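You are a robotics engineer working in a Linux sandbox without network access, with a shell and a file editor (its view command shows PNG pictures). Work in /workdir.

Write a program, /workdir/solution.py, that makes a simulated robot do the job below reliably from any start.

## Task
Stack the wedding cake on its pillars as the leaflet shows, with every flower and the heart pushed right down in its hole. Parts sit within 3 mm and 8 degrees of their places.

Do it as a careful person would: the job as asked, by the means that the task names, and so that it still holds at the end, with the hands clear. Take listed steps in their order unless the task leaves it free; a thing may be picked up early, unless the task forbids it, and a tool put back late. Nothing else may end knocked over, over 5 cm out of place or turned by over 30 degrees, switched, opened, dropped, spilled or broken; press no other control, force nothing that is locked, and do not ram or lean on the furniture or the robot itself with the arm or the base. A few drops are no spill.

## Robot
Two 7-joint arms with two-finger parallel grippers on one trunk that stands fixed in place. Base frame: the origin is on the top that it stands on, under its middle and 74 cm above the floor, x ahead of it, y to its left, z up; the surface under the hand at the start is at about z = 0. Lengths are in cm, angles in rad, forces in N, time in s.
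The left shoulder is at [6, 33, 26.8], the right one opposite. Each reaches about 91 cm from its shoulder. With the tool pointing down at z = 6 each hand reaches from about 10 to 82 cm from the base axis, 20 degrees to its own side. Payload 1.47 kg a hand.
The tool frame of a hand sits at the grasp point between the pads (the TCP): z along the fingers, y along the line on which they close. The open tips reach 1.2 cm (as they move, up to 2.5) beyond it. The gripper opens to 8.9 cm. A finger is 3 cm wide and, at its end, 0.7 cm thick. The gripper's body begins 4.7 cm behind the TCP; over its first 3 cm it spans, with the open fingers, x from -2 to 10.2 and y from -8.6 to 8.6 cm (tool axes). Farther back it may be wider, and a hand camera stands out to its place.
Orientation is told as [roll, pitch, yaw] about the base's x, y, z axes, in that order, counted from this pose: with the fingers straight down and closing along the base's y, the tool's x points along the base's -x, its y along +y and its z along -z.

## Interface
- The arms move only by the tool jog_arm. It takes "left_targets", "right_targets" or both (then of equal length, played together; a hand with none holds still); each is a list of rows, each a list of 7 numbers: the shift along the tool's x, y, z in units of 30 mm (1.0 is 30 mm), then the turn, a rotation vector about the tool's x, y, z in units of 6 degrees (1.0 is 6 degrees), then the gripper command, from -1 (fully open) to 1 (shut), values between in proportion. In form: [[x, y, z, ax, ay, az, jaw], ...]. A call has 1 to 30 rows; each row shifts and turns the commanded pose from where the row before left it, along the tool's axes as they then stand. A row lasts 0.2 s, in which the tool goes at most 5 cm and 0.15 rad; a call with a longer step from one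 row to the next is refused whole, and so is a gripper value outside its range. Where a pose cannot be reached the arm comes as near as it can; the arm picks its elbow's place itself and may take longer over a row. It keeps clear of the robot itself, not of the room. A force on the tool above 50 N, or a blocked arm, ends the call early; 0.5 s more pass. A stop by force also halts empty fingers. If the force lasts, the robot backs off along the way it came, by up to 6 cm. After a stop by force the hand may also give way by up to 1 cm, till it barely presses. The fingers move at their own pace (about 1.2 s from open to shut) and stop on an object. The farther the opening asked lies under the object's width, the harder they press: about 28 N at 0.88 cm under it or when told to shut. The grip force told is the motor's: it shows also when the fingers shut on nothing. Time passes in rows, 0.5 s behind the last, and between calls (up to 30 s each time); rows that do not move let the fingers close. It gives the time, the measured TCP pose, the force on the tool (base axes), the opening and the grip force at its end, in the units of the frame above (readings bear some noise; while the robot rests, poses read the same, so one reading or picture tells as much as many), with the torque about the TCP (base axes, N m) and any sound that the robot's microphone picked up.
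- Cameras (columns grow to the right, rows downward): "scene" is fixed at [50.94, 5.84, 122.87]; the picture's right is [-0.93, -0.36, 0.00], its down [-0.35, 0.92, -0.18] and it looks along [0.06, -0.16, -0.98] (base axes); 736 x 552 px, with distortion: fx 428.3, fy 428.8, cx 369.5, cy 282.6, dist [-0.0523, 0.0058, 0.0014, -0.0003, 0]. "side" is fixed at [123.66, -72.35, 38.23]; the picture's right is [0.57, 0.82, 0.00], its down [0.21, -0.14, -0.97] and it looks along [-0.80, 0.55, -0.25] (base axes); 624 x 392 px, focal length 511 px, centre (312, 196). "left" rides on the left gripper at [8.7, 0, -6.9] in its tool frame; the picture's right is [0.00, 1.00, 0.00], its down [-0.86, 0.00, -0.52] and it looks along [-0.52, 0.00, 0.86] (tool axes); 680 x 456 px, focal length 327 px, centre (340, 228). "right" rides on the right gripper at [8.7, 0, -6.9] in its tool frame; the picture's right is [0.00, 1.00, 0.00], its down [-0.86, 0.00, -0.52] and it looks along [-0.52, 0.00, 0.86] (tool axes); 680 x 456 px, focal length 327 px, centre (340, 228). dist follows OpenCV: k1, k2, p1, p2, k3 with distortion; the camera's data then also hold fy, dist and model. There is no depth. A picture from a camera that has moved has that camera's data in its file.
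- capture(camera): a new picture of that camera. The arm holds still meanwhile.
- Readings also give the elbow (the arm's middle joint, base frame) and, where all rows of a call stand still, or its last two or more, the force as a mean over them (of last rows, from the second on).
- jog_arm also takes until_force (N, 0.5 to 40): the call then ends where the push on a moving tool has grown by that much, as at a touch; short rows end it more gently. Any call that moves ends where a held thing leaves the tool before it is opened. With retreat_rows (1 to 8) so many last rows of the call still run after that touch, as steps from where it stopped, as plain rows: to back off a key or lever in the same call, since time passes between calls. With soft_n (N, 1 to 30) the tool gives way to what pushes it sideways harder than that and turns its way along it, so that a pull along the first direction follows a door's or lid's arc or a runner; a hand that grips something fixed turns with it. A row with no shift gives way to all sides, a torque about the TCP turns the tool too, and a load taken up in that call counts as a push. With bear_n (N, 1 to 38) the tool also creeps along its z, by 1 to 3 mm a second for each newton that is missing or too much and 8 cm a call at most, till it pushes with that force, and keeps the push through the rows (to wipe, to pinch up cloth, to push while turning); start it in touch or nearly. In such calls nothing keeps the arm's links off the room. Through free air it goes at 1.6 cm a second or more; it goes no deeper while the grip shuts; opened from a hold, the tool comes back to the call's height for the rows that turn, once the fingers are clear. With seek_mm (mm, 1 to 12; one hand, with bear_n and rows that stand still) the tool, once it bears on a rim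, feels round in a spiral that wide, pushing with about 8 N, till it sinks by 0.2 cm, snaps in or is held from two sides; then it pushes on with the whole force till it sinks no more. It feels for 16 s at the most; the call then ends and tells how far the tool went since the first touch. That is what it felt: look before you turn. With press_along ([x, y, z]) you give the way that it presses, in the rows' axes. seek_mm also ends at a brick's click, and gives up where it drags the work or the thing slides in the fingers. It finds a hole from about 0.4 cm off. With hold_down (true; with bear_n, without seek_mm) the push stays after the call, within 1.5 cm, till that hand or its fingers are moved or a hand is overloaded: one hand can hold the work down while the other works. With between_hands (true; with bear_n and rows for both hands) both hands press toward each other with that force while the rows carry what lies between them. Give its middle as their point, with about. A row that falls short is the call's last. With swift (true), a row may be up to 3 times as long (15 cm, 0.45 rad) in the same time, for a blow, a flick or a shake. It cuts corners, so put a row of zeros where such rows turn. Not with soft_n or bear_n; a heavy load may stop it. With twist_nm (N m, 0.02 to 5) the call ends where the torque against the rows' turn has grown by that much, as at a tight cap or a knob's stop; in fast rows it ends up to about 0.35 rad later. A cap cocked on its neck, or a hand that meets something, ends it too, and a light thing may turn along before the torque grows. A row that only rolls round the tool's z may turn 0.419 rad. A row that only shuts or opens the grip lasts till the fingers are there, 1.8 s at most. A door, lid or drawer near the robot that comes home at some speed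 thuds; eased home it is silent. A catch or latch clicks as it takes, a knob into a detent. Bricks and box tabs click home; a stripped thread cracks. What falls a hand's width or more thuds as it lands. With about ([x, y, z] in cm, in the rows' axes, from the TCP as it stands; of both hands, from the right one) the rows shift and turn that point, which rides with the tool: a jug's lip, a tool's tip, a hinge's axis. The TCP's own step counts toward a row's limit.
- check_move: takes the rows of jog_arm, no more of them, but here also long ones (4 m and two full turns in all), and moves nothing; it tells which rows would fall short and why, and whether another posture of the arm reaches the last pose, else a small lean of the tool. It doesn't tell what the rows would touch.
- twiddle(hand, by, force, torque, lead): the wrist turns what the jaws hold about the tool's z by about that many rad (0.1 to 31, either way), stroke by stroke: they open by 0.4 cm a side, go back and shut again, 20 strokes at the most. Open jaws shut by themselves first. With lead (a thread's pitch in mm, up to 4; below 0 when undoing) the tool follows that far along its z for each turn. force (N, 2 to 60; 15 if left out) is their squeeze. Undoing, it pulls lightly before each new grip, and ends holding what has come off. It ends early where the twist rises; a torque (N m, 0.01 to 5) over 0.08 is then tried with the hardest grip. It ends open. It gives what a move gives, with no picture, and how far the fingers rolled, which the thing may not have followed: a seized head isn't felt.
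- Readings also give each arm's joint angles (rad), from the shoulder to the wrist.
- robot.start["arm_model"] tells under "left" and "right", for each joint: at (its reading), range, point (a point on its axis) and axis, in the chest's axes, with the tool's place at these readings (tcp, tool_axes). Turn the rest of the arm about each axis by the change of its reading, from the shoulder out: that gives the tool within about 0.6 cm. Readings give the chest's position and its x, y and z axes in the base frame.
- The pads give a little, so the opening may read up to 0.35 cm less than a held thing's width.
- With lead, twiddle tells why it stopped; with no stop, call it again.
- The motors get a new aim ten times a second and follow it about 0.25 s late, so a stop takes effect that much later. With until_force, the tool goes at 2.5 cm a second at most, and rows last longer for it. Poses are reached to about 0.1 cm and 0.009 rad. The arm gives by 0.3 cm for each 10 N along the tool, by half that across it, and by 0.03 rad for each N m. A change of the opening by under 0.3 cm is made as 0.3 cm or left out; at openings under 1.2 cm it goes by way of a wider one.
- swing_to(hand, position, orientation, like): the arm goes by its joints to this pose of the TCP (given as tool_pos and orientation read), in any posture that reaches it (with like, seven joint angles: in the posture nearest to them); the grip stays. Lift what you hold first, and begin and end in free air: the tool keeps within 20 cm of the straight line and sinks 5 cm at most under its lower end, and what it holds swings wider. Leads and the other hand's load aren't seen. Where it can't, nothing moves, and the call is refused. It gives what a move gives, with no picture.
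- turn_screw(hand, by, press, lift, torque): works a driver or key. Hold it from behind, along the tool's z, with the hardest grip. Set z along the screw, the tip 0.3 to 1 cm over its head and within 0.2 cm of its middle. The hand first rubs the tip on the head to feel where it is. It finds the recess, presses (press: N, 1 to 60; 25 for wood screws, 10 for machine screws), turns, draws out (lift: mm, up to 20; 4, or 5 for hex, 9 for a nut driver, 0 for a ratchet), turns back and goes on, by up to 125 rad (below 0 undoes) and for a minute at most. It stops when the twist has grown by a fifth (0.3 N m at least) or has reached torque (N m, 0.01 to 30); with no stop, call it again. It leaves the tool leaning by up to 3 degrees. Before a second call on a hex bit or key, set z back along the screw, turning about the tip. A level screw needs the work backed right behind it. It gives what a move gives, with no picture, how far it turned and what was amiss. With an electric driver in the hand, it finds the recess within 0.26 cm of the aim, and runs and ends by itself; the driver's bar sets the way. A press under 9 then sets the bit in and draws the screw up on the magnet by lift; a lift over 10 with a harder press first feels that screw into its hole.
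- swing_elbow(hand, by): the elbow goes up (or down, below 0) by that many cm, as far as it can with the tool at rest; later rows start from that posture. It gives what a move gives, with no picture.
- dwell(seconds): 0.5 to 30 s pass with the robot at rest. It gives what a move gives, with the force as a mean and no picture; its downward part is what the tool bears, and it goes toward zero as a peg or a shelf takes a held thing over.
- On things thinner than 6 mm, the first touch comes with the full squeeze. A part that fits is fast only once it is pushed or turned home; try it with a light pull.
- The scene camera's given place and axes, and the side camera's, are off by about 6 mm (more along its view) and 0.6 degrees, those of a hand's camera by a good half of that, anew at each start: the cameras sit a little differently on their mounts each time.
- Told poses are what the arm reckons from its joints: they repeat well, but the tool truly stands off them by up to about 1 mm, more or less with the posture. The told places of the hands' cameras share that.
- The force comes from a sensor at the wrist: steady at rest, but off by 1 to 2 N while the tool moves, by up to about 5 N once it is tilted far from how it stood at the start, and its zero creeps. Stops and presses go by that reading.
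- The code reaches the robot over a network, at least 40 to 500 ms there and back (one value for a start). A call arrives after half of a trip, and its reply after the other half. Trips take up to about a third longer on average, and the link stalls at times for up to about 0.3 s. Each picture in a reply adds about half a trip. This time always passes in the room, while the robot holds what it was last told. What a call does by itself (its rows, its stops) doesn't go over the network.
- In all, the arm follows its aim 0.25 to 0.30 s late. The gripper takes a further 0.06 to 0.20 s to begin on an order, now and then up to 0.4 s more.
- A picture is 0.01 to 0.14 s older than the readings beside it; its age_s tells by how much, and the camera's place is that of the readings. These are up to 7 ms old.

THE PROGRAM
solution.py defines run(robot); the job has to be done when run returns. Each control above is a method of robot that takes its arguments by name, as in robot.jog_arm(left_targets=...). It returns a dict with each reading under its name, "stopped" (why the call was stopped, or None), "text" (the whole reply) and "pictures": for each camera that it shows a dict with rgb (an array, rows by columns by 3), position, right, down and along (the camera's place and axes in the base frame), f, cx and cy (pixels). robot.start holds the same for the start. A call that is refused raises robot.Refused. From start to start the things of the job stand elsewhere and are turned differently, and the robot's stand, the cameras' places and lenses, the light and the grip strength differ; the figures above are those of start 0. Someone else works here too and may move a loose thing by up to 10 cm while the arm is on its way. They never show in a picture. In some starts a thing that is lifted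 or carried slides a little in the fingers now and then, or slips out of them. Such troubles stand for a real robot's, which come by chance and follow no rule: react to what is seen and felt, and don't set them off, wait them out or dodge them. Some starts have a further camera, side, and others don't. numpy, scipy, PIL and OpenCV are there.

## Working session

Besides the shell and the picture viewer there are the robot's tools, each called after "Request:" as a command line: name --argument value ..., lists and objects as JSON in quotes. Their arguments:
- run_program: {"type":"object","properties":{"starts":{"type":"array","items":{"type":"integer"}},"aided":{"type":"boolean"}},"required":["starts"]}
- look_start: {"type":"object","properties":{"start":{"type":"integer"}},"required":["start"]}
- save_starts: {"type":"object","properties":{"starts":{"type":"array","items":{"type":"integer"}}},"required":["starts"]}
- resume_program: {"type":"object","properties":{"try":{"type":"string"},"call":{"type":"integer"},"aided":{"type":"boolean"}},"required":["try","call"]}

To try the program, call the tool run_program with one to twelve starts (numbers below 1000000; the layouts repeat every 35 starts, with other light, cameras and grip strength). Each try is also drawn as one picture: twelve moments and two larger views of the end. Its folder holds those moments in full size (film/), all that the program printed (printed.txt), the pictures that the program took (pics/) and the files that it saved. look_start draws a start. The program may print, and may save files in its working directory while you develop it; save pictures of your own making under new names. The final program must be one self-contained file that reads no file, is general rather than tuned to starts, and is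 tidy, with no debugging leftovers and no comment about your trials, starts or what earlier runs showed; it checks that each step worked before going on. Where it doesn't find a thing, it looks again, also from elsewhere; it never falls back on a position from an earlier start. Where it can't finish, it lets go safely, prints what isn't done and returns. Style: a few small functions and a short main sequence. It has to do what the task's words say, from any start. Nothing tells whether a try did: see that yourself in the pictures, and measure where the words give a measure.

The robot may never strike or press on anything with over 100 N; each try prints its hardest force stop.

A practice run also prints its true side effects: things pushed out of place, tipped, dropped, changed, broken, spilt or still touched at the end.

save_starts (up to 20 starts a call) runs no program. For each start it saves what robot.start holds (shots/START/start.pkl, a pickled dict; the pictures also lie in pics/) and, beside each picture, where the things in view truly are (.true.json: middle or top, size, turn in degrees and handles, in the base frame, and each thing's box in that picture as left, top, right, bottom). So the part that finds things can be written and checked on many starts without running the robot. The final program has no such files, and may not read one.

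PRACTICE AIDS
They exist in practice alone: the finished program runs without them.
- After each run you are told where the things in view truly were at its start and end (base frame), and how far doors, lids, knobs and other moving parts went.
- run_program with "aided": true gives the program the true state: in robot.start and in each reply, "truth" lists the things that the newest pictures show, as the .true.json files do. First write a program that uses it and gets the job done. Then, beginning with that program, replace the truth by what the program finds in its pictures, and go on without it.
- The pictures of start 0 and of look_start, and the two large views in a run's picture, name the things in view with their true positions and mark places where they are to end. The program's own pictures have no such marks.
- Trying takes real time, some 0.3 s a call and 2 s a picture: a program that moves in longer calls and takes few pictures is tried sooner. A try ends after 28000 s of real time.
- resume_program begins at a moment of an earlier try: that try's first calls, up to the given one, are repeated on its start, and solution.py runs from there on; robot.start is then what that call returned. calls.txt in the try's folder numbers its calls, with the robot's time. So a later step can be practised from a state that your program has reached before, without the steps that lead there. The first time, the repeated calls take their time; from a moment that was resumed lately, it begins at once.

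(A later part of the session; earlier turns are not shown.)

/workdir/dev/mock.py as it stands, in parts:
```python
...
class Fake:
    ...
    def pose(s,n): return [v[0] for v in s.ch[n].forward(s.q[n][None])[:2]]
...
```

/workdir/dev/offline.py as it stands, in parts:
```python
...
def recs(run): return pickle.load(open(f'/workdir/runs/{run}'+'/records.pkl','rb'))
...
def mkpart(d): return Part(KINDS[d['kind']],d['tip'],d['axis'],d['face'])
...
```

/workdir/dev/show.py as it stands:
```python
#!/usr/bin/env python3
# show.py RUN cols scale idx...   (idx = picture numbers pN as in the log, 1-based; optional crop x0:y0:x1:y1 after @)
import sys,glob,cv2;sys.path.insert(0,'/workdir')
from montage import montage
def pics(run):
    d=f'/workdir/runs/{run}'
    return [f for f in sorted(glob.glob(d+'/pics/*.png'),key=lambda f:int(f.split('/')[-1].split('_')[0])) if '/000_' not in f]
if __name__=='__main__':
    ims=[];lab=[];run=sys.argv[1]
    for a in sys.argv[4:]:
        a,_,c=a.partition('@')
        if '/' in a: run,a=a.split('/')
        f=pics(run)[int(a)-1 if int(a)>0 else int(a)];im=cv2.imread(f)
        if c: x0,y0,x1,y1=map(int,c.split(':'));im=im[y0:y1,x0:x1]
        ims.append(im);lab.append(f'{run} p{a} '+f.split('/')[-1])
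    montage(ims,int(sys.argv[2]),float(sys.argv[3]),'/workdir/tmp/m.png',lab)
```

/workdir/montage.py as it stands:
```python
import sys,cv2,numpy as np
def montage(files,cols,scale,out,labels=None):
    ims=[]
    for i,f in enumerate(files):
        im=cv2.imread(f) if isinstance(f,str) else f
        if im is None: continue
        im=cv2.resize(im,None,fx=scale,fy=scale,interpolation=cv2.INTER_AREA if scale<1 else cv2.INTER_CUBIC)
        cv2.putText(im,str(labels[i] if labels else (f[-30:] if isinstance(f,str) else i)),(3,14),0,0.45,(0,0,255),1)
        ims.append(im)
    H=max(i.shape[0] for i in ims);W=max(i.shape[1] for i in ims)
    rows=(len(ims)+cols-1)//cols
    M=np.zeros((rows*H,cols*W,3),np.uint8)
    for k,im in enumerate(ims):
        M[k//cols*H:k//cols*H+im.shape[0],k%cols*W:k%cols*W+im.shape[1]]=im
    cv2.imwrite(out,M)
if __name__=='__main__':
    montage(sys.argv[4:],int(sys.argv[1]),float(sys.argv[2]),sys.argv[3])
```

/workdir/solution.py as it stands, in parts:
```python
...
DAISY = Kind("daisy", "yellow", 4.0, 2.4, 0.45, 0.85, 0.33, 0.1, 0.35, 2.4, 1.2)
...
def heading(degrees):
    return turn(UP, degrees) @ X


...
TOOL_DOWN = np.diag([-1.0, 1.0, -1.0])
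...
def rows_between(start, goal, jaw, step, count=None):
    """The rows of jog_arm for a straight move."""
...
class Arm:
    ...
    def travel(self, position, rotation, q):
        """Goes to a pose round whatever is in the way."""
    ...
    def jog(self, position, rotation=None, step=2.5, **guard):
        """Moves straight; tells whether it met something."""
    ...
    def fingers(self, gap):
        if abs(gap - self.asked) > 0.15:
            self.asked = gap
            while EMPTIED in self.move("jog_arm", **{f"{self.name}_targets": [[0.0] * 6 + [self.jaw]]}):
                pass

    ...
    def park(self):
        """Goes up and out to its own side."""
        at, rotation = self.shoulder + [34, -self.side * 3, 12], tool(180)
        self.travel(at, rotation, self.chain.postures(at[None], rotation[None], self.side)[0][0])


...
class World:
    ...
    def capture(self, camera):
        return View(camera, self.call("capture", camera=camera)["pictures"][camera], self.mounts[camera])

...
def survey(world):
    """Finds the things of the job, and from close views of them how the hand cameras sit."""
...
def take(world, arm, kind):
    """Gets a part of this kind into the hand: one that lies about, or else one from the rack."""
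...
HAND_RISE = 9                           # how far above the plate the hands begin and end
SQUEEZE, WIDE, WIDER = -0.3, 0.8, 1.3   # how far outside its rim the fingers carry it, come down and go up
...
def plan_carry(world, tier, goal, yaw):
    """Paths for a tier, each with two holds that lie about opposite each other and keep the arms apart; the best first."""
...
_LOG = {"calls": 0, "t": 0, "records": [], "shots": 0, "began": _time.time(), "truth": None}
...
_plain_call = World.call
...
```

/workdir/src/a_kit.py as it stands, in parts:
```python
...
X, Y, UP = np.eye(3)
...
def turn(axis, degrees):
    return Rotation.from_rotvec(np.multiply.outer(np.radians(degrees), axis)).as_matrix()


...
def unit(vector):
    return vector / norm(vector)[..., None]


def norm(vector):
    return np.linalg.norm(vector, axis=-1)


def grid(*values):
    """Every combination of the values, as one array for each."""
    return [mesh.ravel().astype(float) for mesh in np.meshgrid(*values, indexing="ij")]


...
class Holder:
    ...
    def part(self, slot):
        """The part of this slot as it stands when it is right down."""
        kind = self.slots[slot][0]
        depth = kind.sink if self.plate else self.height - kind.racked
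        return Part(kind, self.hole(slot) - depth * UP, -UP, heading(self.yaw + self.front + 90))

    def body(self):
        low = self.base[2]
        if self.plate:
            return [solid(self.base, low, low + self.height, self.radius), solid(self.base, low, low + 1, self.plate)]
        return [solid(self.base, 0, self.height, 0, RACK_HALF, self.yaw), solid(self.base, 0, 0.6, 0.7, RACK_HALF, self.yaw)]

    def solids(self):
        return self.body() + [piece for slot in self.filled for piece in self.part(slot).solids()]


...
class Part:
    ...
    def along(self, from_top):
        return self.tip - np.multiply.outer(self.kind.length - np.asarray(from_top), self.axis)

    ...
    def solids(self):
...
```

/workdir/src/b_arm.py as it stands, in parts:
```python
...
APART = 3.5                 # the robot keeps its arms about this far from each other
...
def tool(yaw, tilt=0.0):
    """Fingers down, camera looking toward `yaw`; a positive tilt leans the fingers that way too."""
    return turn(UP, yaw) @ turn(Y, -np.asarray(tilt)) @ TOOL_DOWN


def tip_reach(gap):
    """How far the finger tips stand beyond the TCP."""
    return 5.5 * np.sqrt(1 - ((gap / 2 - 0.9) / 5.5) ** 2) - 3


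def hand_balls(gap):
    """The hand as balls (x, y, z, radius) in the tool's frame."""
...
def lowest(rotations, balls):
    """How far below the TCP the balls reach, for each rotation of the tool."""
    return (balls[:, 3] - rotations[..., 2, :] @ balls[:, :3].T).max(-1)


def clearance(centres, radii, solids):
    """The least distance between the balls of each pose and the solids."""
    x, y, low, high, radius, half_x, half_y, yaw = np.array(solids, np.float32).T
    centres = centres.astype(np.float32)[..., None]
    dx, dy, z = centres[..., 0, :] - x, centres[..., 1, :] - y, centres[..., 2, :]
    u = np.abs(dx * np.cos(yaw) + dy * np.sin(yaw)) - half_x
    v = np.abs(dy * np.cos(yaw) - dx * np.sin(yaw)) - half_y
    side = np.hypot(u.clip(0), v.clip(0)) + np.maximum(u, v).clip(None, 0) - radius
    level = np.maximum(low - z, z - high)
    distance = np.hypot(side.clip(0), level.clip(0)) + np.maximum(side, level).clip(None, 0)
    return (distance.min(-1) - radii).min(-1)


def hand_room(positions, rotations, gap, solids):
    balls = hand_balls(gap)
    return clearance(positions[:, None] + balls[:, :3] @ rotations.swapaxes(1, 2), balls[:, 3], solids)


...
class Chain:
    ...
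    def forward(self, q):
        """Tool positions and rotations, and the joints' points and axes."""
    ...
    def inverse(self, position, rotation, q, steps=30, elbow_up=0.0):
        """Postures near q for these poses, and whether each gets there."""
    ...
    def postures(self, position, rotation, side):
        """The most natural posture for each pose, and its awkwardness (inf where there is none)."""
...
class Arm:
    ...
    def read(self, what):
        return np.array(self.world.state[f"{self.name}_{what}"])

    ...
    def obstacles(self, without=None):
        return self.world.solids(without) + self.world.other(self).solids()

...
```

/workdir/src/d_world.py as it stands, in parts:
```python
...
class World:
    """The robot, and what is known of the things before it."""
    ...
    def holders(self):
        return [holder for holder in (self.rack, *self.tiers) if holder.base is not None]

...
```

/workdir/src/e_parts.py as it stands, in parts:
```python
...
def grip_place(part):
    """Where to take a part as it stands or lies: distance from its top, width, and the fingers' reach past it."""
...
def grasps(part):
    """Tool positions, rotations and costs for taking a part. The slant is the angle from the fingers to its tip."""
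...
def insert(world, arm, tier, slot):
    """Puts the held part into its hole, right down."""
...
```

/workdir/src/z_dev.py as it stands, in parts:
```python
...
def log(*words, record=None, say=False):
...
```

View /workdir/tmp/m.png

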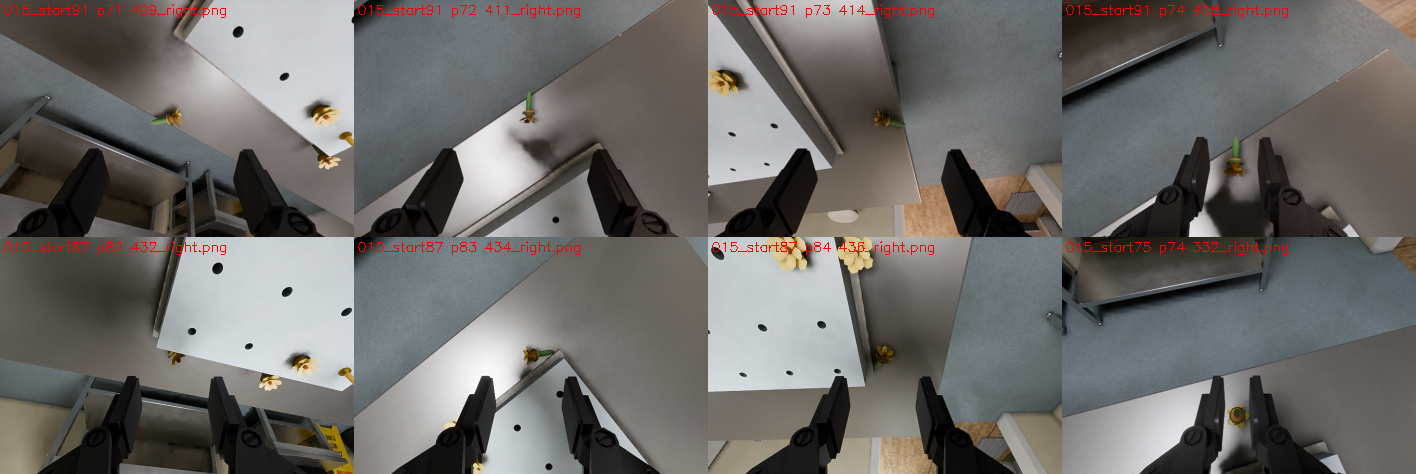

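```bash
cd /workdir && cat >> dev/offline.py <<'EOF'
class _R:
    class Refused(Exception): pass
def restore(run,key='RETRY',nth=0):
    r=[r[2] for r in recs(run) if r[1][0]==key][nth];rob=_R();rob.start=r['state'];w=World(rob)
    for h,(b,y,f,fl) in zip((w.rack,*w.tiers),r['holders']): h.base,h.yaw,h.front,h.filled=b,y,f,set(fl)
    w.fixed=r['fixed'];w.left.asked,w.right.asked=r['asked'];w.right.load=r['load'] and mkpart(r['load']);w.loose=[mkpart(p) for p in r['loose']];return w
def nearest(arm,q,solids):
    (c,),rad=arm.body(np.array(q)[None]);d=np.array([[clearance(c[None,i:i+1],rad[i],[s])[0] for s in solids] for i in range(len(c))]);i,j=np.unravel_index(d.argmin(),d.shape)
    p,R=[v[0] for v in arm.chain.forward(np.array(q)[None])[:2]]
    return round(float(d.min()),2),((c[i]-p)@R).round(1).tolist(),np.round(solids[j][:5],1).tolist()
EOF
cat > tmp/q8.py <<'EOF'
import sys;sys.path.insert(0,'/workdir/dev')
from offline import *
w=restore('015_start75');a=w.right;q=a.read('joint angles');print('75',a.pose[0],q)
print(' things',nearest(a,q,[s for h in w.holders for s in h.solids()]),'\n fixed',nearest(a,q,w.fixed[1:]),'\n table',nearest(a,q,w.fixed[:1]),'\n left',nearest(a,q,w.left.solids()))
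print(' joints',a.chain.forward(q[None])[2][0].round(0).tolist())
w=restore('015_start91');a=w.right;q=a.read('joint angles');print('91',a.pose[0],q)
r=[r[2] for r in recs('015_start91') if r[1][0]=='before pick' and r[1][1]=='daisy'][0];print(' entry',r['pose'][0])
for dz in (0,2,3,4,4.5):
    qq=a.chain.inverse(r['pose'][0][None]-dz*UP,r['pose'][1][None],q[None],20)[0][0];print(' ',dz,nearest(a,qq,[s for h in w.holders for s in h.solids()]),nearest(a,qq,w.fixed[1:])[0])
w=restore('015_start87');a=w.right;part=[p for p in w.loose if abs(p.axis[2])<.6][-1];print('87',part.head,part.axis,w.rack.base,w.rack.yaw)
P,R,C=grasps(part);sol=a.obstacles(part)
for gap in (3.6,3.0):
    room=np.min([hand_room(P+k*UP,R,gap,sol) for k in (0,1.5,4.5)],0);o=np.argsort(-room)[:40];qq,aw=a.chain.postures(P[o],R[o],1)
    print(gap,[(room[i].round(2),C[i].round(1),R[i][:,2].round(1).tolist(),round(x,1)) for i,x in zip(o,aw)][::5])
EOF
python3 tmp/q8.py | sed 's/np.float32//g'; sed -n 335,340p runs/015_start91/calls.txt
```

```text
75 [ 79.21 -20.29   9.79] [-0.157  0.969  0.129  1.419 -1.381 -0.431  0.897]
 things (4.62, [-2.8, -0.0, 3.1], [65.0, -28.3, 0.0, 3.6, 0.0]) 
 fixed (4.2, [-2.6, -9.0, -56.4], [36.4, -61.2, 0.0, 30.0, 1.0]) 
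 table (5.47, [-2.8, -0.0, 3.1], [0, 0, -9, -1, 200]) 
 left (19.85, [-2.6, -9.0, -56.4], [41.5, -8.1, 46.3, 56.1, 4.9])
 joints [[6.0, -33.0, 27.0], [6.0, -33.0, 27.0], [30.0, -37.0, 43.0], [33.0, -37.0, 39.0], [62.0, -37.0, 20.0], [62.0, -37.0, 20.0], [68.0, -26.0, 18.0]]
91 [ 75.33 -19.43   7.66] [ 0.168  0.789  0.016  1.906 -0.042 -0.49   0.014]
 entry [ 75.33 -19.47   7.27]
  0 (3.44, [-4.0, -1.0, -13.0], [57.5, -15.9, 1.2, 10.5, 0.6]) 15.88
  2 (1.95, [-4.0, -1.0, -10.3], [61.8, -20.2, 1.2, 5.2, 1.2]) 15.87
  3 (1.14, [-4.0, -1.0, -10.3], [61.8, -20.2, 1.2, 5.2, 1.2]) 15.88
  4 (0.52, [-4.0, -1.0, -10.3], [61.8, -20.2, 1.2, 5.2, 1.2]) 15.9
  4.5 (0.33, [-4.0, -1.0, -10.3], [61.8, -20.2, 1.2, 5.2, 1.2]) 15.91
87 [ 81.12069314 -24.72483157   1.12204396] [ 0.23748408 -0.92006843 -0.31156924] [ 65.0571359  -28.23582921   0.        ] 135.2050790077093
3.6 [(0.1, 4.2, [-0.2, -0.1, -1.0], inf), (0.06, 7.2, [-0.1, -0.2, -1.0], inf), (0.0, 3.1, [0.2, -0.8, -0.6], inf), (-0.08, 6.9, [0.0, -0.1, -1.0], inf), (-0.11, 6.1, [-0.1, -0.0, -1.0], inf), (-0.14, 5.0, [0.0, -0.1, -1.0], inf), (-0.16, 2.8, [0.2, -0.8, -0.6], inf), (-0.17, 7.0, [-0.0, -0.3, -1.0], inf)]
3.0 [(0.35, 4.2, [-0.2, -0.1, -1.0], inf), (0.31, 7.2, [-0.1, -0.2, -1.0], inf), (0.23, 6.8, [0.1, -0.3, -1.0], inf), (0.17, 3.5, [-0.1, -0.0, -1.0], inf), (0.1, 2.8, [0.2, -0.9, -0.3], inf), (0.09, 5.6, [-0.0, -0.3, -1.0], inf), (0.07, 2.9, [0.2, -0.9, -0.4], inf), (0.06, 4.0, [-0.2, 0.1, -1.0], inf)]
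335 534.0 s swing_to
336 534.2 s capture
337 537.1 s jog_arm
338 538.4 s jog_arm
339 540.0 s jog_arm
340 542.3 s swing_to
```

```bash
cd /workdir && cat > tmp/q9.py <<'EOF'
import sys;sys.path.insert(0,'/workdir/dev')
from offline import *
w=restore('015_start87');a=w.right;part=[p for p in w.loose if abs(p.axis[2])<.6][-1];sol=[s for h in w.holders[:1] for s in h.solids()]
at,width,bite=grip_place(part)
for slack,twists,offs in ((1.2,[0],(0,-.8,.8)),(.6,[0],(0,-.8,.8)),(.6,[0,-15,15],(0,-.8,.8)),(.6,[0,-15,15],(-1.1,1.1)),(.6,[-30,30],(-1.1,-.8,.8,1.1))):
    roll,slant,offset,share,twist,shift=grid(np.r_[-30:31:6,150:211:6],range(-112,113,8),offs,(1,.6,.35),twists,(0,-(slack/2-.12),slack/2-.12))
    across=unit(np.cross(part.axis,UP))
    R=turn(UP,twist)@turn(part.axis,roll)@np.transpose([np.cross(across,part.axis),across,part.axis])@turn(Y,-slant)
    P=part.along(at)-np.einsum('nij,nj->ni',R,np.c_[offset,shift,tip_reach(width)-share*bite])
    ok=(P[:,2]>lowest(R,hand_balls(width+slack))+.1)&(R[:,2,2]<-.2)&(norm(P-24*R[:,:,2]-a.shoulder)<72.5)
    i=np.flatnonzero(ok);room=hand_room(P[i],R[i],width+slack,sol);o=np.argsort(-room)[:400];i,room=i[o],room[o]
    q,aw=a.chain.postures(P[i],R[i],1);g=np.isfinite(aw)
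    print(slack,twists,offs)
    for k in np.flatnonzero(g)[:3]: j=i[k];print('   room',room[k].round(2),'roll',roll[j],'slant',slant[j],'off',offset[j],'share',share[j],'twist',twist[j],'shift',shift[j].round(2),R[j][:,2].round(2),aw[k].round(1),q[k][3].round(2))
EOF
python3 tmp/q9.py; python3 dev/show.py 015_start87 3 2.2 83@250:150:450:300 84@250:150:450:300 015_start91/72@240:150:440:300
```

```text
1.2 [0] (0, -0.8, 0.8)
   room -0.32 roll 12.0 slant 40.0 off -0.8 share 0.35 twist 0.0 shift 0.48 [ 0.26 -0.48 -0.84] 0.4 0.67
   room -0.32 roll 192.0 slant -40.0 off 0.8 share 0.35 twist 0.0 shift -0.48 [ 0.26 -0.48 -0.84] 0.2 0.67
   room -0.37 roll 192.0 slant -64.0 off -0.8 share 0.35 twist 0.0 shift -0.48 [ 0.22 -0.09 -0.97] 0.0 0.86
0.6 [0] (0, -0.8, 0.8)
   room -0.21 roll 12.0 slant 32.0 off -0.8 share 0.35 twist 0.0 shift 0.18 [ 0.27 -0.6  -0.76] 0.6 0.48
   room -0.21 roll 192.0 slant -32.0 off 0.8 share 0.35 twist 0.0 shift -0.18 [ 0.27 -0.6  -0.76] 0.4 0.48
   room -0.33 roll 192.0 slant -40.0 off 0.8 share 0.35 twist 0.0 shift -0.18 [ 0.26 -0.48 -0.84] 0.2 0.73
0.6 [0, -15, 15] (0, -0.8, 0.8)
   room 0.2 roll 192.0 slant -64.0 off -0.8 share 0.35 twist -15.0 shift -0.18 [ 0.19 -0.14 -0.97] 0.1 0.71
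   room 0.2 roll 12.0 slant 64.0 off 0.8 share 0.35 twist -15.0 shift 0.18 [ 0.19 -0.14 -0.97] 0.2 0.71
   room 0.11 roll -6.0 slant 24.0 off -0.8 share 0.35 twist 15.0 shift 0.18 [ 0.33 -0.67 -0.67] 0.4 0.58
0.6 [0, -15, 15] (-1.1, 1.1)
   room 0.41 roll 192.0 slant -64.0 off -1.1 share 0.35 twist -15.0 shift -0.18 [ 0.19 -0.14 -0.97] 0.1 0.7
   room 0.41 roll 12.0 slant 64.0 off 1.1 share 0.35 twist -15.0 shift 0.18 [ 0.19 -0.14 -0.97] 0.2 0.7
   room 0.29 roll 12.0 slant 64.0 off 1.1 share 0.35 twist -15.0 shift 0.0 [ 0.19 -0.14 -0.97] 0.2 0.73
0.6 [-30, 30] (-1.1, -0.8, 0.8, 1.1)
   room 0.77 roll 192.0 slant -72.0 off -1.1 share 0.35 twist -30.0 shift -0.18 [ 0.19 -0.06 -0.98] 0.0 0.75
   room 0.77 roll 12.0 slant 72.0 off 1.1 share 0.35 twist -30.0 shift 0.18 [ 0.19 -0.06 -0.98] 0.3 0.75
   room 0.69 roll 12.0 slant 72.0 off 1.1 share 0.35 twist -30.0 shift 0.0 [ 0.19 -0.06 -0.98] 0.3 0.77
```

View /workdir/tmp/m.png

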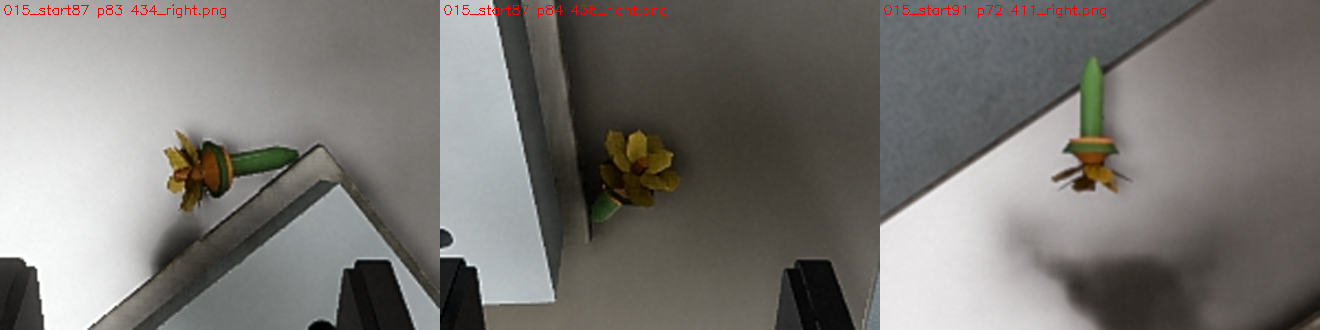

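```bash
cd /workdir && cat > tmp/q10.py <<'EOF'
import sys;sys.path.insert(0,'/workdir/dev')
from offline import *
import re
for run in ('015_start87','015_start91'):
    w=restore(run,'survey');a=w.right;seen=set()
    at,rot=w.left.shoulder+[34,3,12],tool(180);ql=w.left.chain.postures(at[None],rot[None],-1)[0][0]
    raw=[[*s[:2],s[2]+APART,s[3]-APART,s[4]-APART,*s[5:]] for s in w.left.solids(ql)]
    for l in open(f'runs/{run}/log.txt'):
        if 'REFUSED' in l and re.search(r'p(78|65)\|',l):
            q=tuple(float(x) for x in re.findall(r'\[([^\]]*)\]',l)[-1].split())
            if q in seen: continue
            seen.add(q);p,R,J,_=a.chain.forward(np.array(q)[None])
            print(run[-2:],p[0].round(0),R[0][:,2].round(1),R[0][:,0].round(1),'wrist',J[0][5].round(0),'fix',nearest(a,q,w.fixed[1:]),'left',nearest(a,q,raw)[0],'top',nearest(a,q,w.tiers[2].solids())[0])
    print([l.strip()[-70:] for l in open(f'runs/{run}/log.txt') if 'carry top' in l])
EOF
python3 tmp/q10.py | tr -s ' ' | cut -c1-200
```

```text
87 [17. 23. 13.] [ 0.3 0.2 -0.9] [0.7 0.6 0.3] wrist [12. 10. 35.] fix (0.71, [0.4, -6.8, -7.2], [6.0, 33.0, 0.0, 31.8, 5.5]) left 6.23 top 4.11
87 [19. 23. 16.] [ 0.3 0.2 -0.9] [0.7 0.6 0.4] wrist [13. 10. 37.] fix (1.63, [-0.4, -6.8, -7.2], [6.0, 33.0, 0.0, 31.8, 5.5]) left 7.22 top 5.36
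['arry top tier [23.77 28.66 4. ] spin 9.0 [(45.0, 0.5), (225.0, 0.7)]']
91 [13. 20. 13.] [ 0.2 0.2 -0.9] [0.7 0.7 0.3] wrist [ 9. 7. 35.] fix (2.01, [0.5, -6.6, -5.2], [6.0, 33.0, 0.0, 31.8, 5.5]) left 7.11 top 4.08
91 [19. 18. 22.] [ 0.3 0.2 -0.9] [0.7 0.7 0.3] wrist [13. 6. 43.] fix (5.54, [0.4, -6.8, -7.2], [6.0, 33.0, 0.0, 31.8, 5.5]) left 8.8 top 9.89
91 [17. 19. 17.] [ 0.3 0.2 -0.9] [0.7 0.6 0.3] wrist [12. 6. 39.] fix (4.02, [0.4, -6.8, -7.2], [6.0, 33.0, 0.0, 31.8, 5.5]) left 9.59 top 6.1
91 [13. 20. 18.] [ 0.2 0.2 -0.9] [0.7 0.7 0.3] wrist [ 9. 7. 40.] fix (2.09, [0.5, -6.6, -5.2], [6.0, 33.0, 0.0, 31.8, 5.5]) left 6.9 top 7.98
91 [18. 19. 23.] [ 0.3 0.3 -0.9] [0.7 0.6 0.4] wrist [12. 5. 44.] fix (5.08, [0.4, -6.8, -7.2], [6.0, 33.0, 0.0, 31.8, 5.5]) left 7.85 top 10.93
91 [17. 19. 20.] [ 0.3 0.2 -0.9] [0.7 0.6 0.4] wrist [12. 6. 42.] fix (4.05, [0.4, -6.8, -7.2], [6.0, 33.0, 0.0, 31.8, 5.5]) left 8.07 top 8.67
91 [13. 21. 13.] [ 0.3 0.2 -0.9] [0.7 0.6 0.3] wrist [ 9. 8. 35.] fix (1.09, [0.4, -6.8, -7.2], [6.0, 33.0, 0.0, 31.8, 5.5]) left 5.91 top 3.92
91 [18. 20. 17.] [ 0.3 0.2 -0.9] [0.7 0.6 0.3] wrist [12. 8. 39.] fix (3.22, [0.4, -6.8, -7.2], [6.0, 33.0, 0.0, 31.8, 5.5]) left 8.12 top 4.92
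91 [16. 20. 22.] [ 0.3 0.3 -0.9] [0.7 0.6 0.4] wrist [11. 6. 43.] fix (3.11, [0.4, -6.8, -7.2], [6.0, 33.0, 0.0, 31.8, 5.5]) left 6.01 top 10.7
91 [15. 21. 20.] [ 0.3 0.3 -0.9] [0.7 0.6 0.4] wrist [10. 7. 41.] fix (2.19, [0.4, -6.8, -7.2], [6.0, 33.0, 0.0, 31.8, 5.5]) left 6.57 top 8.88
91 [17. 20. 23.] [ 0.3 0.3 -0.9] [0.7 0.6 0.4] wrist [11. 6. 44.] fix (3.58, [0.4, -6.8, -7.2], [6.0, 33.0, 0.0, 31.8, 5.5]) left 6.06 top 11.54
['arry top tier [19.47 26.65 4. ] spin 2.0 [(45.0, 0.4), (230.0, 0.6)]']
```

```bash
cd /workdir && cat > tmp/exp1.py <<'EOF'

def raw(world, arm, q, like=True, note=""):
    p, R = [v[0] for v in arm.chain.forward(np.array(q)[None])[:2]]
    o = Rotation.from_matrix(R @ TOOL_DOWN).as_euler("xyz"); t = _LOG["t"]
    rows = rows_between(arm.pose, (p, R), arm.jaw, 5, 4)
    try: chk = world.robot.check_move(**{f"{arm.name}_targets": rows})["text"][:230]
    except world.robot.Refused as e: chk = "chk refused " + str(e)[:100]
    try:
        r = _plain_call(world, "swing_to", hand=arm.name, position=p.tolist(), orientation=o.tolist(), **(dict(like=list(map(float, q))) if like else {}))
        _LOG["t"] = r["t"]
        log("EXP", note, p.round(), "ok", round(r["t"] - t, 1), "dq", (arm.read("joint angles") - q).round(2), "|", chk); return True
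    except world.robot.Refused as e:
        log("EXP", note, p.round(), "REFUSED", str(e)[:200], "|", chk); return False


def _job(robot):
    w = World(robot); survey(w); a = w.right; b, m, t = w.tiers
    if abs(b.base[0] - 49.3) < 0.5:
        w.left.park(); take(w, a, DAISY); home = a.pose; q0 = a.read("joint angles"); log("EXP held", home[0], q0, a.gap)
        def back():
            if norm(a.pose[0] - home[0]) > 0.3: a.jog(*home, step=1.5); log("   back", a.read("joint angles"))
        up = lambda d: a.chain.inverse(home[0][None] + d * UP, home[1][None], q0[None], 20)[0][0]
        quarter = np.array([-0.09, 0.6, 0.17, 1.84, -0.83, -0.26, 1.23])
        for note, q, like in (("up2", up(2), True), ("up6", up(6), True), ("tenth", q0 + (quarter - q0) * .3, True), ("quarter", quarter, True), ("quarter nolike", quarter, False)):
            raw(w, a, q, like, note); back()
        for d in (2, 5, 9):
            a.jog(home[0] + d * UP, home[1]); raw(w, a, quarter, True, f"from +{d}"); back()
        a.jog(home[0] + 9 * UP, home[1]); raw(w, a, np.array([0.12, -0.51, 0.28, 3.11, 0.81, 0.25, 2.25]), True, "goal from +9")
        return
    w.left.park(); a.park(); a.fingers(5); w.left.fingers(5)
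    goals = ([[1.39, 0.3, 0.04, 2.04, -0.45, 0.58, 1.08], [1.31, 0.26, 0.1, 2.02, -0.44, 0.62, 1.05]] if b.base[0] > 40 else
             [[1.42, 0.21, 0.07, 2.17, -0.47, 0.54, 1.08], [1.24, 0.04, 0.16, 2.12, -0.34, 0.75, 0.86], [1.26, 0.12, 0.16, 2.15, -0.41, 0.64, 0.97]])
    base = np.array([1.0, -0.15, 0.1, 2.1, -0.3, 0.9, 0.8])
    for name in ("parked", "holding"):
        if name == "holding":
            path, grips = next(plan_carry(w, t, np.array([*b.base[:2], 26.2]), b.yaw)); h = grips[w.left]
            w.left.travel(t.base + h.offset + WIDE * heading(h.side) + HAND_RISE * UP, h.rotation, h.postures[0])
        log("EXP left", name, w.left.pose[0], w.left.read("joint angles"))
        for g in goals:
            for share in (1, .8, .6):
                a.travel(*[v[0] for v in a.chain.forward(base[None])[:2]], base)
                if raw(w, a, base + (np.array(g) - base) * share, True, f"{name} {share}"):
                    w.capture("scene"); break
EOF
./build.sh tmp/exp1.py; tail -3 solution.py | cut -c1-100; cat build.sh
```

```text
                a.travel(*[v[0] for v in a.chain.forward(base[None])[:2]], base)
                if raw(w, a, base + (np.array(g) - base) * share, True, f"{name} {share}"):
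                    w.capture("scene"); break
#!/bin/bash
cd /workdir && cat src/[a-g]_*.py src/z_dev.py "$@" > solution.py && python3 -m py_compile solution.py
```

Request:
run_program --starts '[75,87,91]' --aided true

```text
start 75: the program ran to its end; ended at 131 s after 72 calls; force stops 0; side effects: wc yellow0 is still touched; picture: runs/016_start75/film.png
truly, at the start (base frame, cm): bottom cake tier middle [49.3, -6.2, 4.4], turned 135.0 degrees; large sugar rose middle [69.4, -36.6, 3.6], turned 135.0 degrees; large sugar rose middle [65.2, -32.4, 3.6], turned 135.0 degrees; large sugar rose middle [61.0, -28.1, 3.6], turned 135.0 degrees; long cake pillar middle [65.5, -40.6, 7.4], turned 135.0 degrees; long cake pillar middle [61.2, -36.3, 7.4], turned 135.0 degrees; long cake pillar middle [57.0, -32.1, 7.4], turned 135.0 degrees; middle cake tier middle [22.4, 6.8, 7.0], turned 135.0 degrees; small sugar rose middle [73.4, -32.7, 3.4], turned 135.0 degrees; small sugar rose middle [69.2, -28.4, 3.4], turned 135.0 degrees; small sugar rose middle [64.9, -24.2, 3.4], turned 135.0 degrees; short cake pillar middle [60.7, -19.9, 6.6], turned 135.0 degrees; short cake pillar middle [56.7, -23.9, 6.6], turned 135.0 degrees; short cake pillar middle [52.7, -27.9, 6.6], turned 135.0 degrees; top cake tier middle [24.7, 27.0, 6.7], turned 135.0 degrees; yellow sugar daisy middle [80.1, -19.7, 2.0], turned -129.0 degrees
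truly, at the end (base frame, cm): bottom cake tier middle [49.3, -6.2, 4.4], turned 135.0 degrees; large sugar rose middle [69.4, -36.6, 3.6], turned 135.0 degrees; large sugar rose middle [65.2, -32.4, 3.6], turned 135.0 degrees; large sugar rose middle [61.0, -28.1, 3.6], turned 135.0 degrees; long cake pillar middle [65.5, -40.6, 7.4], turned 135.0 degrees; long cake pillar middle [61.2, -36.3, 7.4], turned 135.0 degrees; long cake pillar middle [57.0, -32.1, 7.4], turned 135.0 degrees; middle cake tier middle [22.4, 6.8, 7.0], turned 135.0 degrees; small sugar rose middle [73.4, -32.7, 3.4], turned 135.0 degrees; small sugar rose middle [69.2, -28.4, 3.4], turned 135.0 degrees; small sugar rose middle [64.9, -24.2, 3.4], turned 135.0 degrees; short cake pillar middle [60.7, -19.9, 6.6], turned 135.0 degrees; short cake pillar middle [56.7, -23.9, 6.6], turned 132.0 degrees; short cake pillar middle [52.7, -27.9, 6.6], turned 135.0 degrees; top cake tier middle [24.7, 27.0, 6.7], turned 135.0 degrees; yellow sugar daisy middle [80.1, -19.7, 16.2], turned -129.0 degrees

start 87: the program ran to its end; ended at 72 s after 53 calls; force stops 0; side effects: none; picture: runs/016_start87/film.png
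truly, at the start (base frame, cm): bottom cake tier middle [46.9, -6.3, 4.4], turned 142.0 degrees; large sugar rose middle [69.4, -36.6, 3.6], turned 135.0 degrees; large sugar rose middle [65.2, -32.4, 3.6], turned 135.0 degrees; large sugar rose middle [61.0, -28.1, 3.6], turned 135.0 degrees; long cake pillar middle [65.5, -40.6, 7.4], turned 135.0 degrees; long cake pillar middle [61.2, -36.3, 7.4], turned 135.0 degrees; long cake pillar middle [57.0, -32.1, 7.4], turned 135.0 degrees; middle cake tier middle [20.4, 8.7, 7.0], turned 132.0 degrees; small sugar rose middle [69.9, -8.8, 2.2], turned -154.0 degrees; small sugar rose middle [69.2, -28.4, 3.4], turned 135.0 degrees; small sugar rose middle [64.9, -24.2, 3.4], turned 135.0 degrees; short cake pillar middle [60.7, -19.9, 6.6], turned 135.0 degrees; short cake pillar middle [56.7, -23.9, 6.6], turned 135.0 degrees; short cake pillar middle [52.7, -27.9, 6.6], turned 135.0 degrees; top cake tier middle [23.8, 28.7, 6.7], turned 132.0 degrees; yellow sugar daisy middle [81.4, -26.2, 0.8], turned -151.0 degrees
truly, at the end (base frame, cm): bottom cake tier middle [46.9, -6.3, 4.4], turned 142.0 degrees; large sugar rose middle [69.4, -36.6, 3.6], turned 135.0 degrees; large sugar rose middle [65.2, -32.4, 3.6], turned 135.0 degrees; large sugar rose middle [61.0, -28.1, 3.6], turned 135.0 degrees; long cake pillar middle [65.5, -40.6, 7.4], turned 135.0 degrees; long cake pillar middle [61.2, -36.3, 7.4], turned 135.0 degrees; long cake pillar middle [57.0, -32.1, 7.4], turned 135.0 degrees; middle cake tier middle [20.4, 8.7, 7.0], turned 132.0 degrees; small sugar rose middle [69.9, -8.8, 2.2], turned -154.0 degrees; small sugar rose middle [69.2, -28.4, 3.4], turned 135.0 degrees; small sugar rose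 middle [64.9, -24.2, 3.4], turned 135.0 degrees; short cake pillar middle [60.7, -19.9, 6.6], turned 135.0 degrees; short cake pillar middle [56.7, -23.9, 6.6], turned 135.0 degrees; short cake pillar middle [52.7, -27.9, 6.6], turned 135.0 degrees; top cake tier middle [23.8, 28.7, 6.7], turned 132.0 degrees; yellow sugar daisy middle [81.4, -26.2, 0.8], turned -151.0 degrees

start 91: the program ran to its end; ended at 84 s after 57 calls; force stops 0; side effects: none; picture: runs/016_start91/film.png
truly, at the start (base frame, cm): bottom cake tier middle [35.4, -9.8, 4.4], turned 136.0 degrees; large sugar rose middle [62.4, -36.6, 3.6], turned 135.0 degrees; large sugar rose middle [58.1, -32.4, 3.6], turned 135.0 degrees; large sugar rose middle [53.9, -28.1, 3.6], turned 135.0 degrees; long cake pillar middle [58.4, -40.6, 7.4], turned 135.0 degrees; long cake pillar middle [54.2, -36.3, 7.4], turned 135.0 degrees; long cake pillar middle [49.9, -32.1, 7.4], turned 135.0 degrees; middle cake tier middle [16.6, 6.9, 7.0], turned 136.0 degrees; small sugar rose middle [66.3, -32.7, 3.4], turned 135.0 degrees; small sugar rose middle [62.1, -28.4, 3.4], turned 135.0 degrees; small sugar rose middle [57.8, -24.2, 3.4], turned 135.0 degrees; short cake pillar middle [53.6, -19.9, 6.6], turned 135.0 degrees; short cake pillar middle [49.6, -23.9, 6.6], turned 135.0 degrees; short cake pillar middle [45.7, -27.9, 6.6], turned 135.0 degrees; top cake tier middle [19.6, 26.7, 6.7], turned 134.0 degrees; yellow sugar daisy middle [57.2, -10.7, 2.0], turned 59.0 degrees
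truly, at the end (base frame, cm): bottom cake tier middle [35.4, -9.8, 4.4], turned 136.0 degrees; large sugar rose middle [62.4, -36.6, 3.6], turned 135.0 degrees; large sugar rose middle [58.1, -32.4, 3.6], turned 135.0 degrees; large sugar rose middle [53.9, -28.1, 3.6], turned 135.0 degrees; long cake pillar middle [58.4, -40.6, 7.4], turned 135.0 degrees; long cake pillar middle [54.2, -36.3, 7.4], turned 135.0 degrees; long cake pillar middle [49.9, -32.1, 7.4], turned 135.0 degrees; middle cake tier middle [16.6, 6.9, 7.0], turned 136.0 degrees; small sugar rose middle [66.3, -32.7, 3.4], turned 135.0 degrees; small sugar rose middle [62.1, -28.4, 3.4], turned 135.0 degrees; small sugar rose middle [57.8, -24.2, 3.4], turned 135.0 degrees; short cake pillar middle [53.6, -19.9, 6.6], turned 135.0 degrees; short cake pillar middle [49.6, -23.9, 6.6], turned 135.0 degrees; short cake pillar middle [45.7, -27.9, 6.6], turned 135.0 degrees; top cake tier middle [19.6, 26.7, 6.7], turned 134.0 degrees; yellow sugar daisy middle [57.2, -10.7, 2.0], turned 59.0 degrees
```

```bash
cd /workdir && for s in 75 87 91; do echo "== $s"; grep -E "EXP|back|CRASH" runs/016_start$s/log.txt | cut -c1-330; done
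```

```text
== 75
[42|p18|71s|4m] EXP held [ 79.47 -18.68   9.56] [ 0.534  1.281 -0.173  0.735 -1.009  1.292  1.922] 0.67
[42|p18|72s|4m] EXP up2 [ 79. -19.  12.] ok 0.9 dq [ 0.  0. -0. -0.  0. -0. -0.] | every row is in reach
[43|p18|73s|4m]    back [ 0.534  1.286 -0.18   0.723 -1.002  1.292  1.916]
[43|p18|74s|4m] EXP up6 [ 79. -19.  16.] ok 1.0 dq [ 0.    0.   -0.01  0.    0.01 -0.01 -0.  ] | every row is in reach
[44|p18|76s|4m]    back [ 0.541  1.279 -0.194  0.737 -0.99   1.285  1.92 ]
[44|p18|78s|4m] EXP tenth [ 82. -21.   6.] ok 2.2 dq [-0.   -0.    0.01  0.01 -0.01  0.    0.  ] | every row is in reach
[45|p18|80s|4m]    back [ 0.543  1.297 -0.209  0.71  -0.97   1.292  1.911]
[45|p18|85s|5m] EXP quarter [ 76. -18.  18.] ok 5.3 dq [ 0.01 -0.01 -0.01  0.    0.02  0.   -0.01] | every row is in reach
[46|p18|91s|5m]    back [ 0.82   1.45  -1.021  0.805 -0.12   1.091  1.681]
[46|p18|94s|6m] EXP quarter nolike [ 76. -18.  18.] ok 3.9 dq [-0.03 -0.01  0.07  0.05  0.25  0.01 -0.26] | every row is in reach
[47|p18|100s|6m]    back [ 0.857  1.492 -1.14   0.826  0.024  1.075  1.628]
[48|p18|104s|6m] EXP from +2 [ 76. -18.  18.] ok 3.8 dq [-0.02 -0.01  0.04  0.02  0.07  0.01 -0.08] | every row is in reach
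[49|p18|110s|7m]    back [ 0.826  1.463 -1.045  0.803 -0.098  1.087  1.677]
[50|p18|114s|7m] EXP from +5 [ 76. -18.  18.] ok 3.1 dq [-0.02  0.    0.02  0.    0.01  0.01 -0.02] | every row is in reach
[51|p18|119s|7m]    back [ 0.813  1.442 -1.     0.799 -0.138  1.1    1.684]
[52|p18|124s|8m] EXP from +9 [ 76. -18.  18.] ok 3.4 dq [ 0.01 -0.   -0.01 -0.   -0.02  0.    0.03] | every row is in reach
[53|p18|130s|8m]    back [ 0.82   1.452 -1.023  0.803 -0.115  1.096  1.677]
[54|p18|131s|8m] EXP goal from +9 [ 34. -26.   8.] REFUSED it found no way there; nothing moved | every row is in reach
== 87
[28|p12|50s|3m] EXP left parked [40.01 35.97 38.81] [-0.077 -0.438 -0.009  2.005 -0.002  1.574 -0.086]
[29|p12|52s|3m] EXP parked 1 [17. 23. 13.] REFUSED it found no way there; nothing moved | right hand would fall short: row 4 (row 4: the arm would meet the other arm; short by 2.6 cm and 0.017 rad; no clear posture reaches the last pose from here; it does with the tool turned by [0.192, 0.157, 0.087] rad about the base
[29|p12|54s|3m] EXP parked 0.8 [21. 21. 17.] ok 1.5 dq [ 0.02  0.   -0.02  0.    0.01  0.    0.  ] | every row is in reach
[31|p13|56s|3m] EXP parked 1 [19. 23. 16.] REFUSED it found no way there; nothing moved | right hand would fall short: row 4 (row 4: the arm would meet the other arm; short by 0.4 cm and 0.0 rad; no clear posture reaches the last pose from here; it does with the tool turned by [0.192, 0.157, 0.087] rad about the base a
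[31|p13|58s|3m] EXP parked 0.8 [22. 21. 19.] ok 2.3 dq [-0.03 -0.    0.03  0.   -0.01  0.01  0.01] | every row is in reach
[33|p14|63s|3m] EXP left holding [31.61 32.44 13.11] [-0.161 -0.445 -0.037  2.752  0.298  1.063  0.101]
[34|p14|65s|4m] EXP holding 1 [17. 23. 13.] REFUSED it found no way there; nothing moved | right hand would fall short: row 4 (row 4: the arm would meet the other arm; short by 3.5 cm and 0.035 rad; no clear posture reaches the last pose from here; it does with the tool turned by [0.192, 0.157, 0.087] rad about the base
[34|p14|67s|4m] EXP holding 0.8 [21. 21. 17.] ok 2.3 dq [ 0.01 -0.   -0.01 -0.    0.01  0.   -0.01] | every row is in reach
[36|p15|70s|4m] EXP holding 1 [19. 23. 16.] REFUSED it found no way there; nothing moved | right hand would fall short: row 4 (row 4: the arm would meet the other arm; short by 1.4 cm and 0.017 rad; no clear posture reaches the last pose from here; it does with the tool turned by [0.192, 0.157, 0.087] rad about the base
[36|p15|72s|4m] EXP holding 0.8 [22. 21. 19.] ok 2.3 dq [-0.02 -0.    0.02 -0.   -0.01  0.01  0.  ] | every row is in reach
== 91
[28|p12|55s|3m] EXP left parked [40.02 35.99 38.82] [-0.098 -0.44   0.005  2.005  0.005  1.573 -0.089]
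[29|p12|57s|3m] EXP parked 1 [13. 20. 13.] REFUSED it found no way there; nothing moved | right hand would fall short: row 4 (row 4: the arm would meet the other arm; short by 3.8 cm and 0.052 rad; no clear posture reaches the last pose from here; it does with the tool turned by [0.175, 0.175, 0.087] rad about the base
[29|p12|59s|3m] EXP parked 0.8 [18. 20. 17.] ok 1.9 dq [-0.01  0.    0.01 -0.   -0.   -0.   -0.  ] | every row is in reach
[31|p13|62s|4m] EXP parked 1 [19. 18. 22.] ok 1.3 dq [-0.15 -0.    0.15  0.   -0.01 -0.    0.01] | every row is in reach
[33|p14|67s|4m] EXP parked 1 [17. 19. 17.] ok 2.1 dq [-0.04  0.    0.04 -0.    0.    0.   -0.  ] | every row is in reach
[35|p15|71s|4m] EXP left holding [26.63 31.67 12.82] [-0.127 -0.447 -0.017  2.756  0.201  1.236  0.365]
[36|p15|73s|4m] EXP holding 1 [13. 20. 13.] REFUSED it found no way there; nothing moved | right hand would fall short: row 4 (row 4: the arm would meet the other arm; short by 4.2 cm and 0.035 rad; no clear posture reaches the last pose from here; it does with the tool turned by [0.175, 0.175, 0.087] rad about the base
[36|p15|76s|4m] EXP holding 0.8 [18. 20. 17.] ok 2.5 dq [-0.02  0.    0.01 -0.   -0.01  0.    0.  ] | every row is in reach
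[38|p16|80s|4m] EXP holding 1 [19. 18. 22.] ok 2.1 dq [-0.13  0.    0.13 -0.   -0.01  0.01  0.01] | every row is in reach
[40|p17|83s|5m] EXP holding 1 [17. 19. 17.] ok 1.4 dq [-0.01  0.    0.02 -0.   -0.01  0.    0.01] | every row is in reach
```

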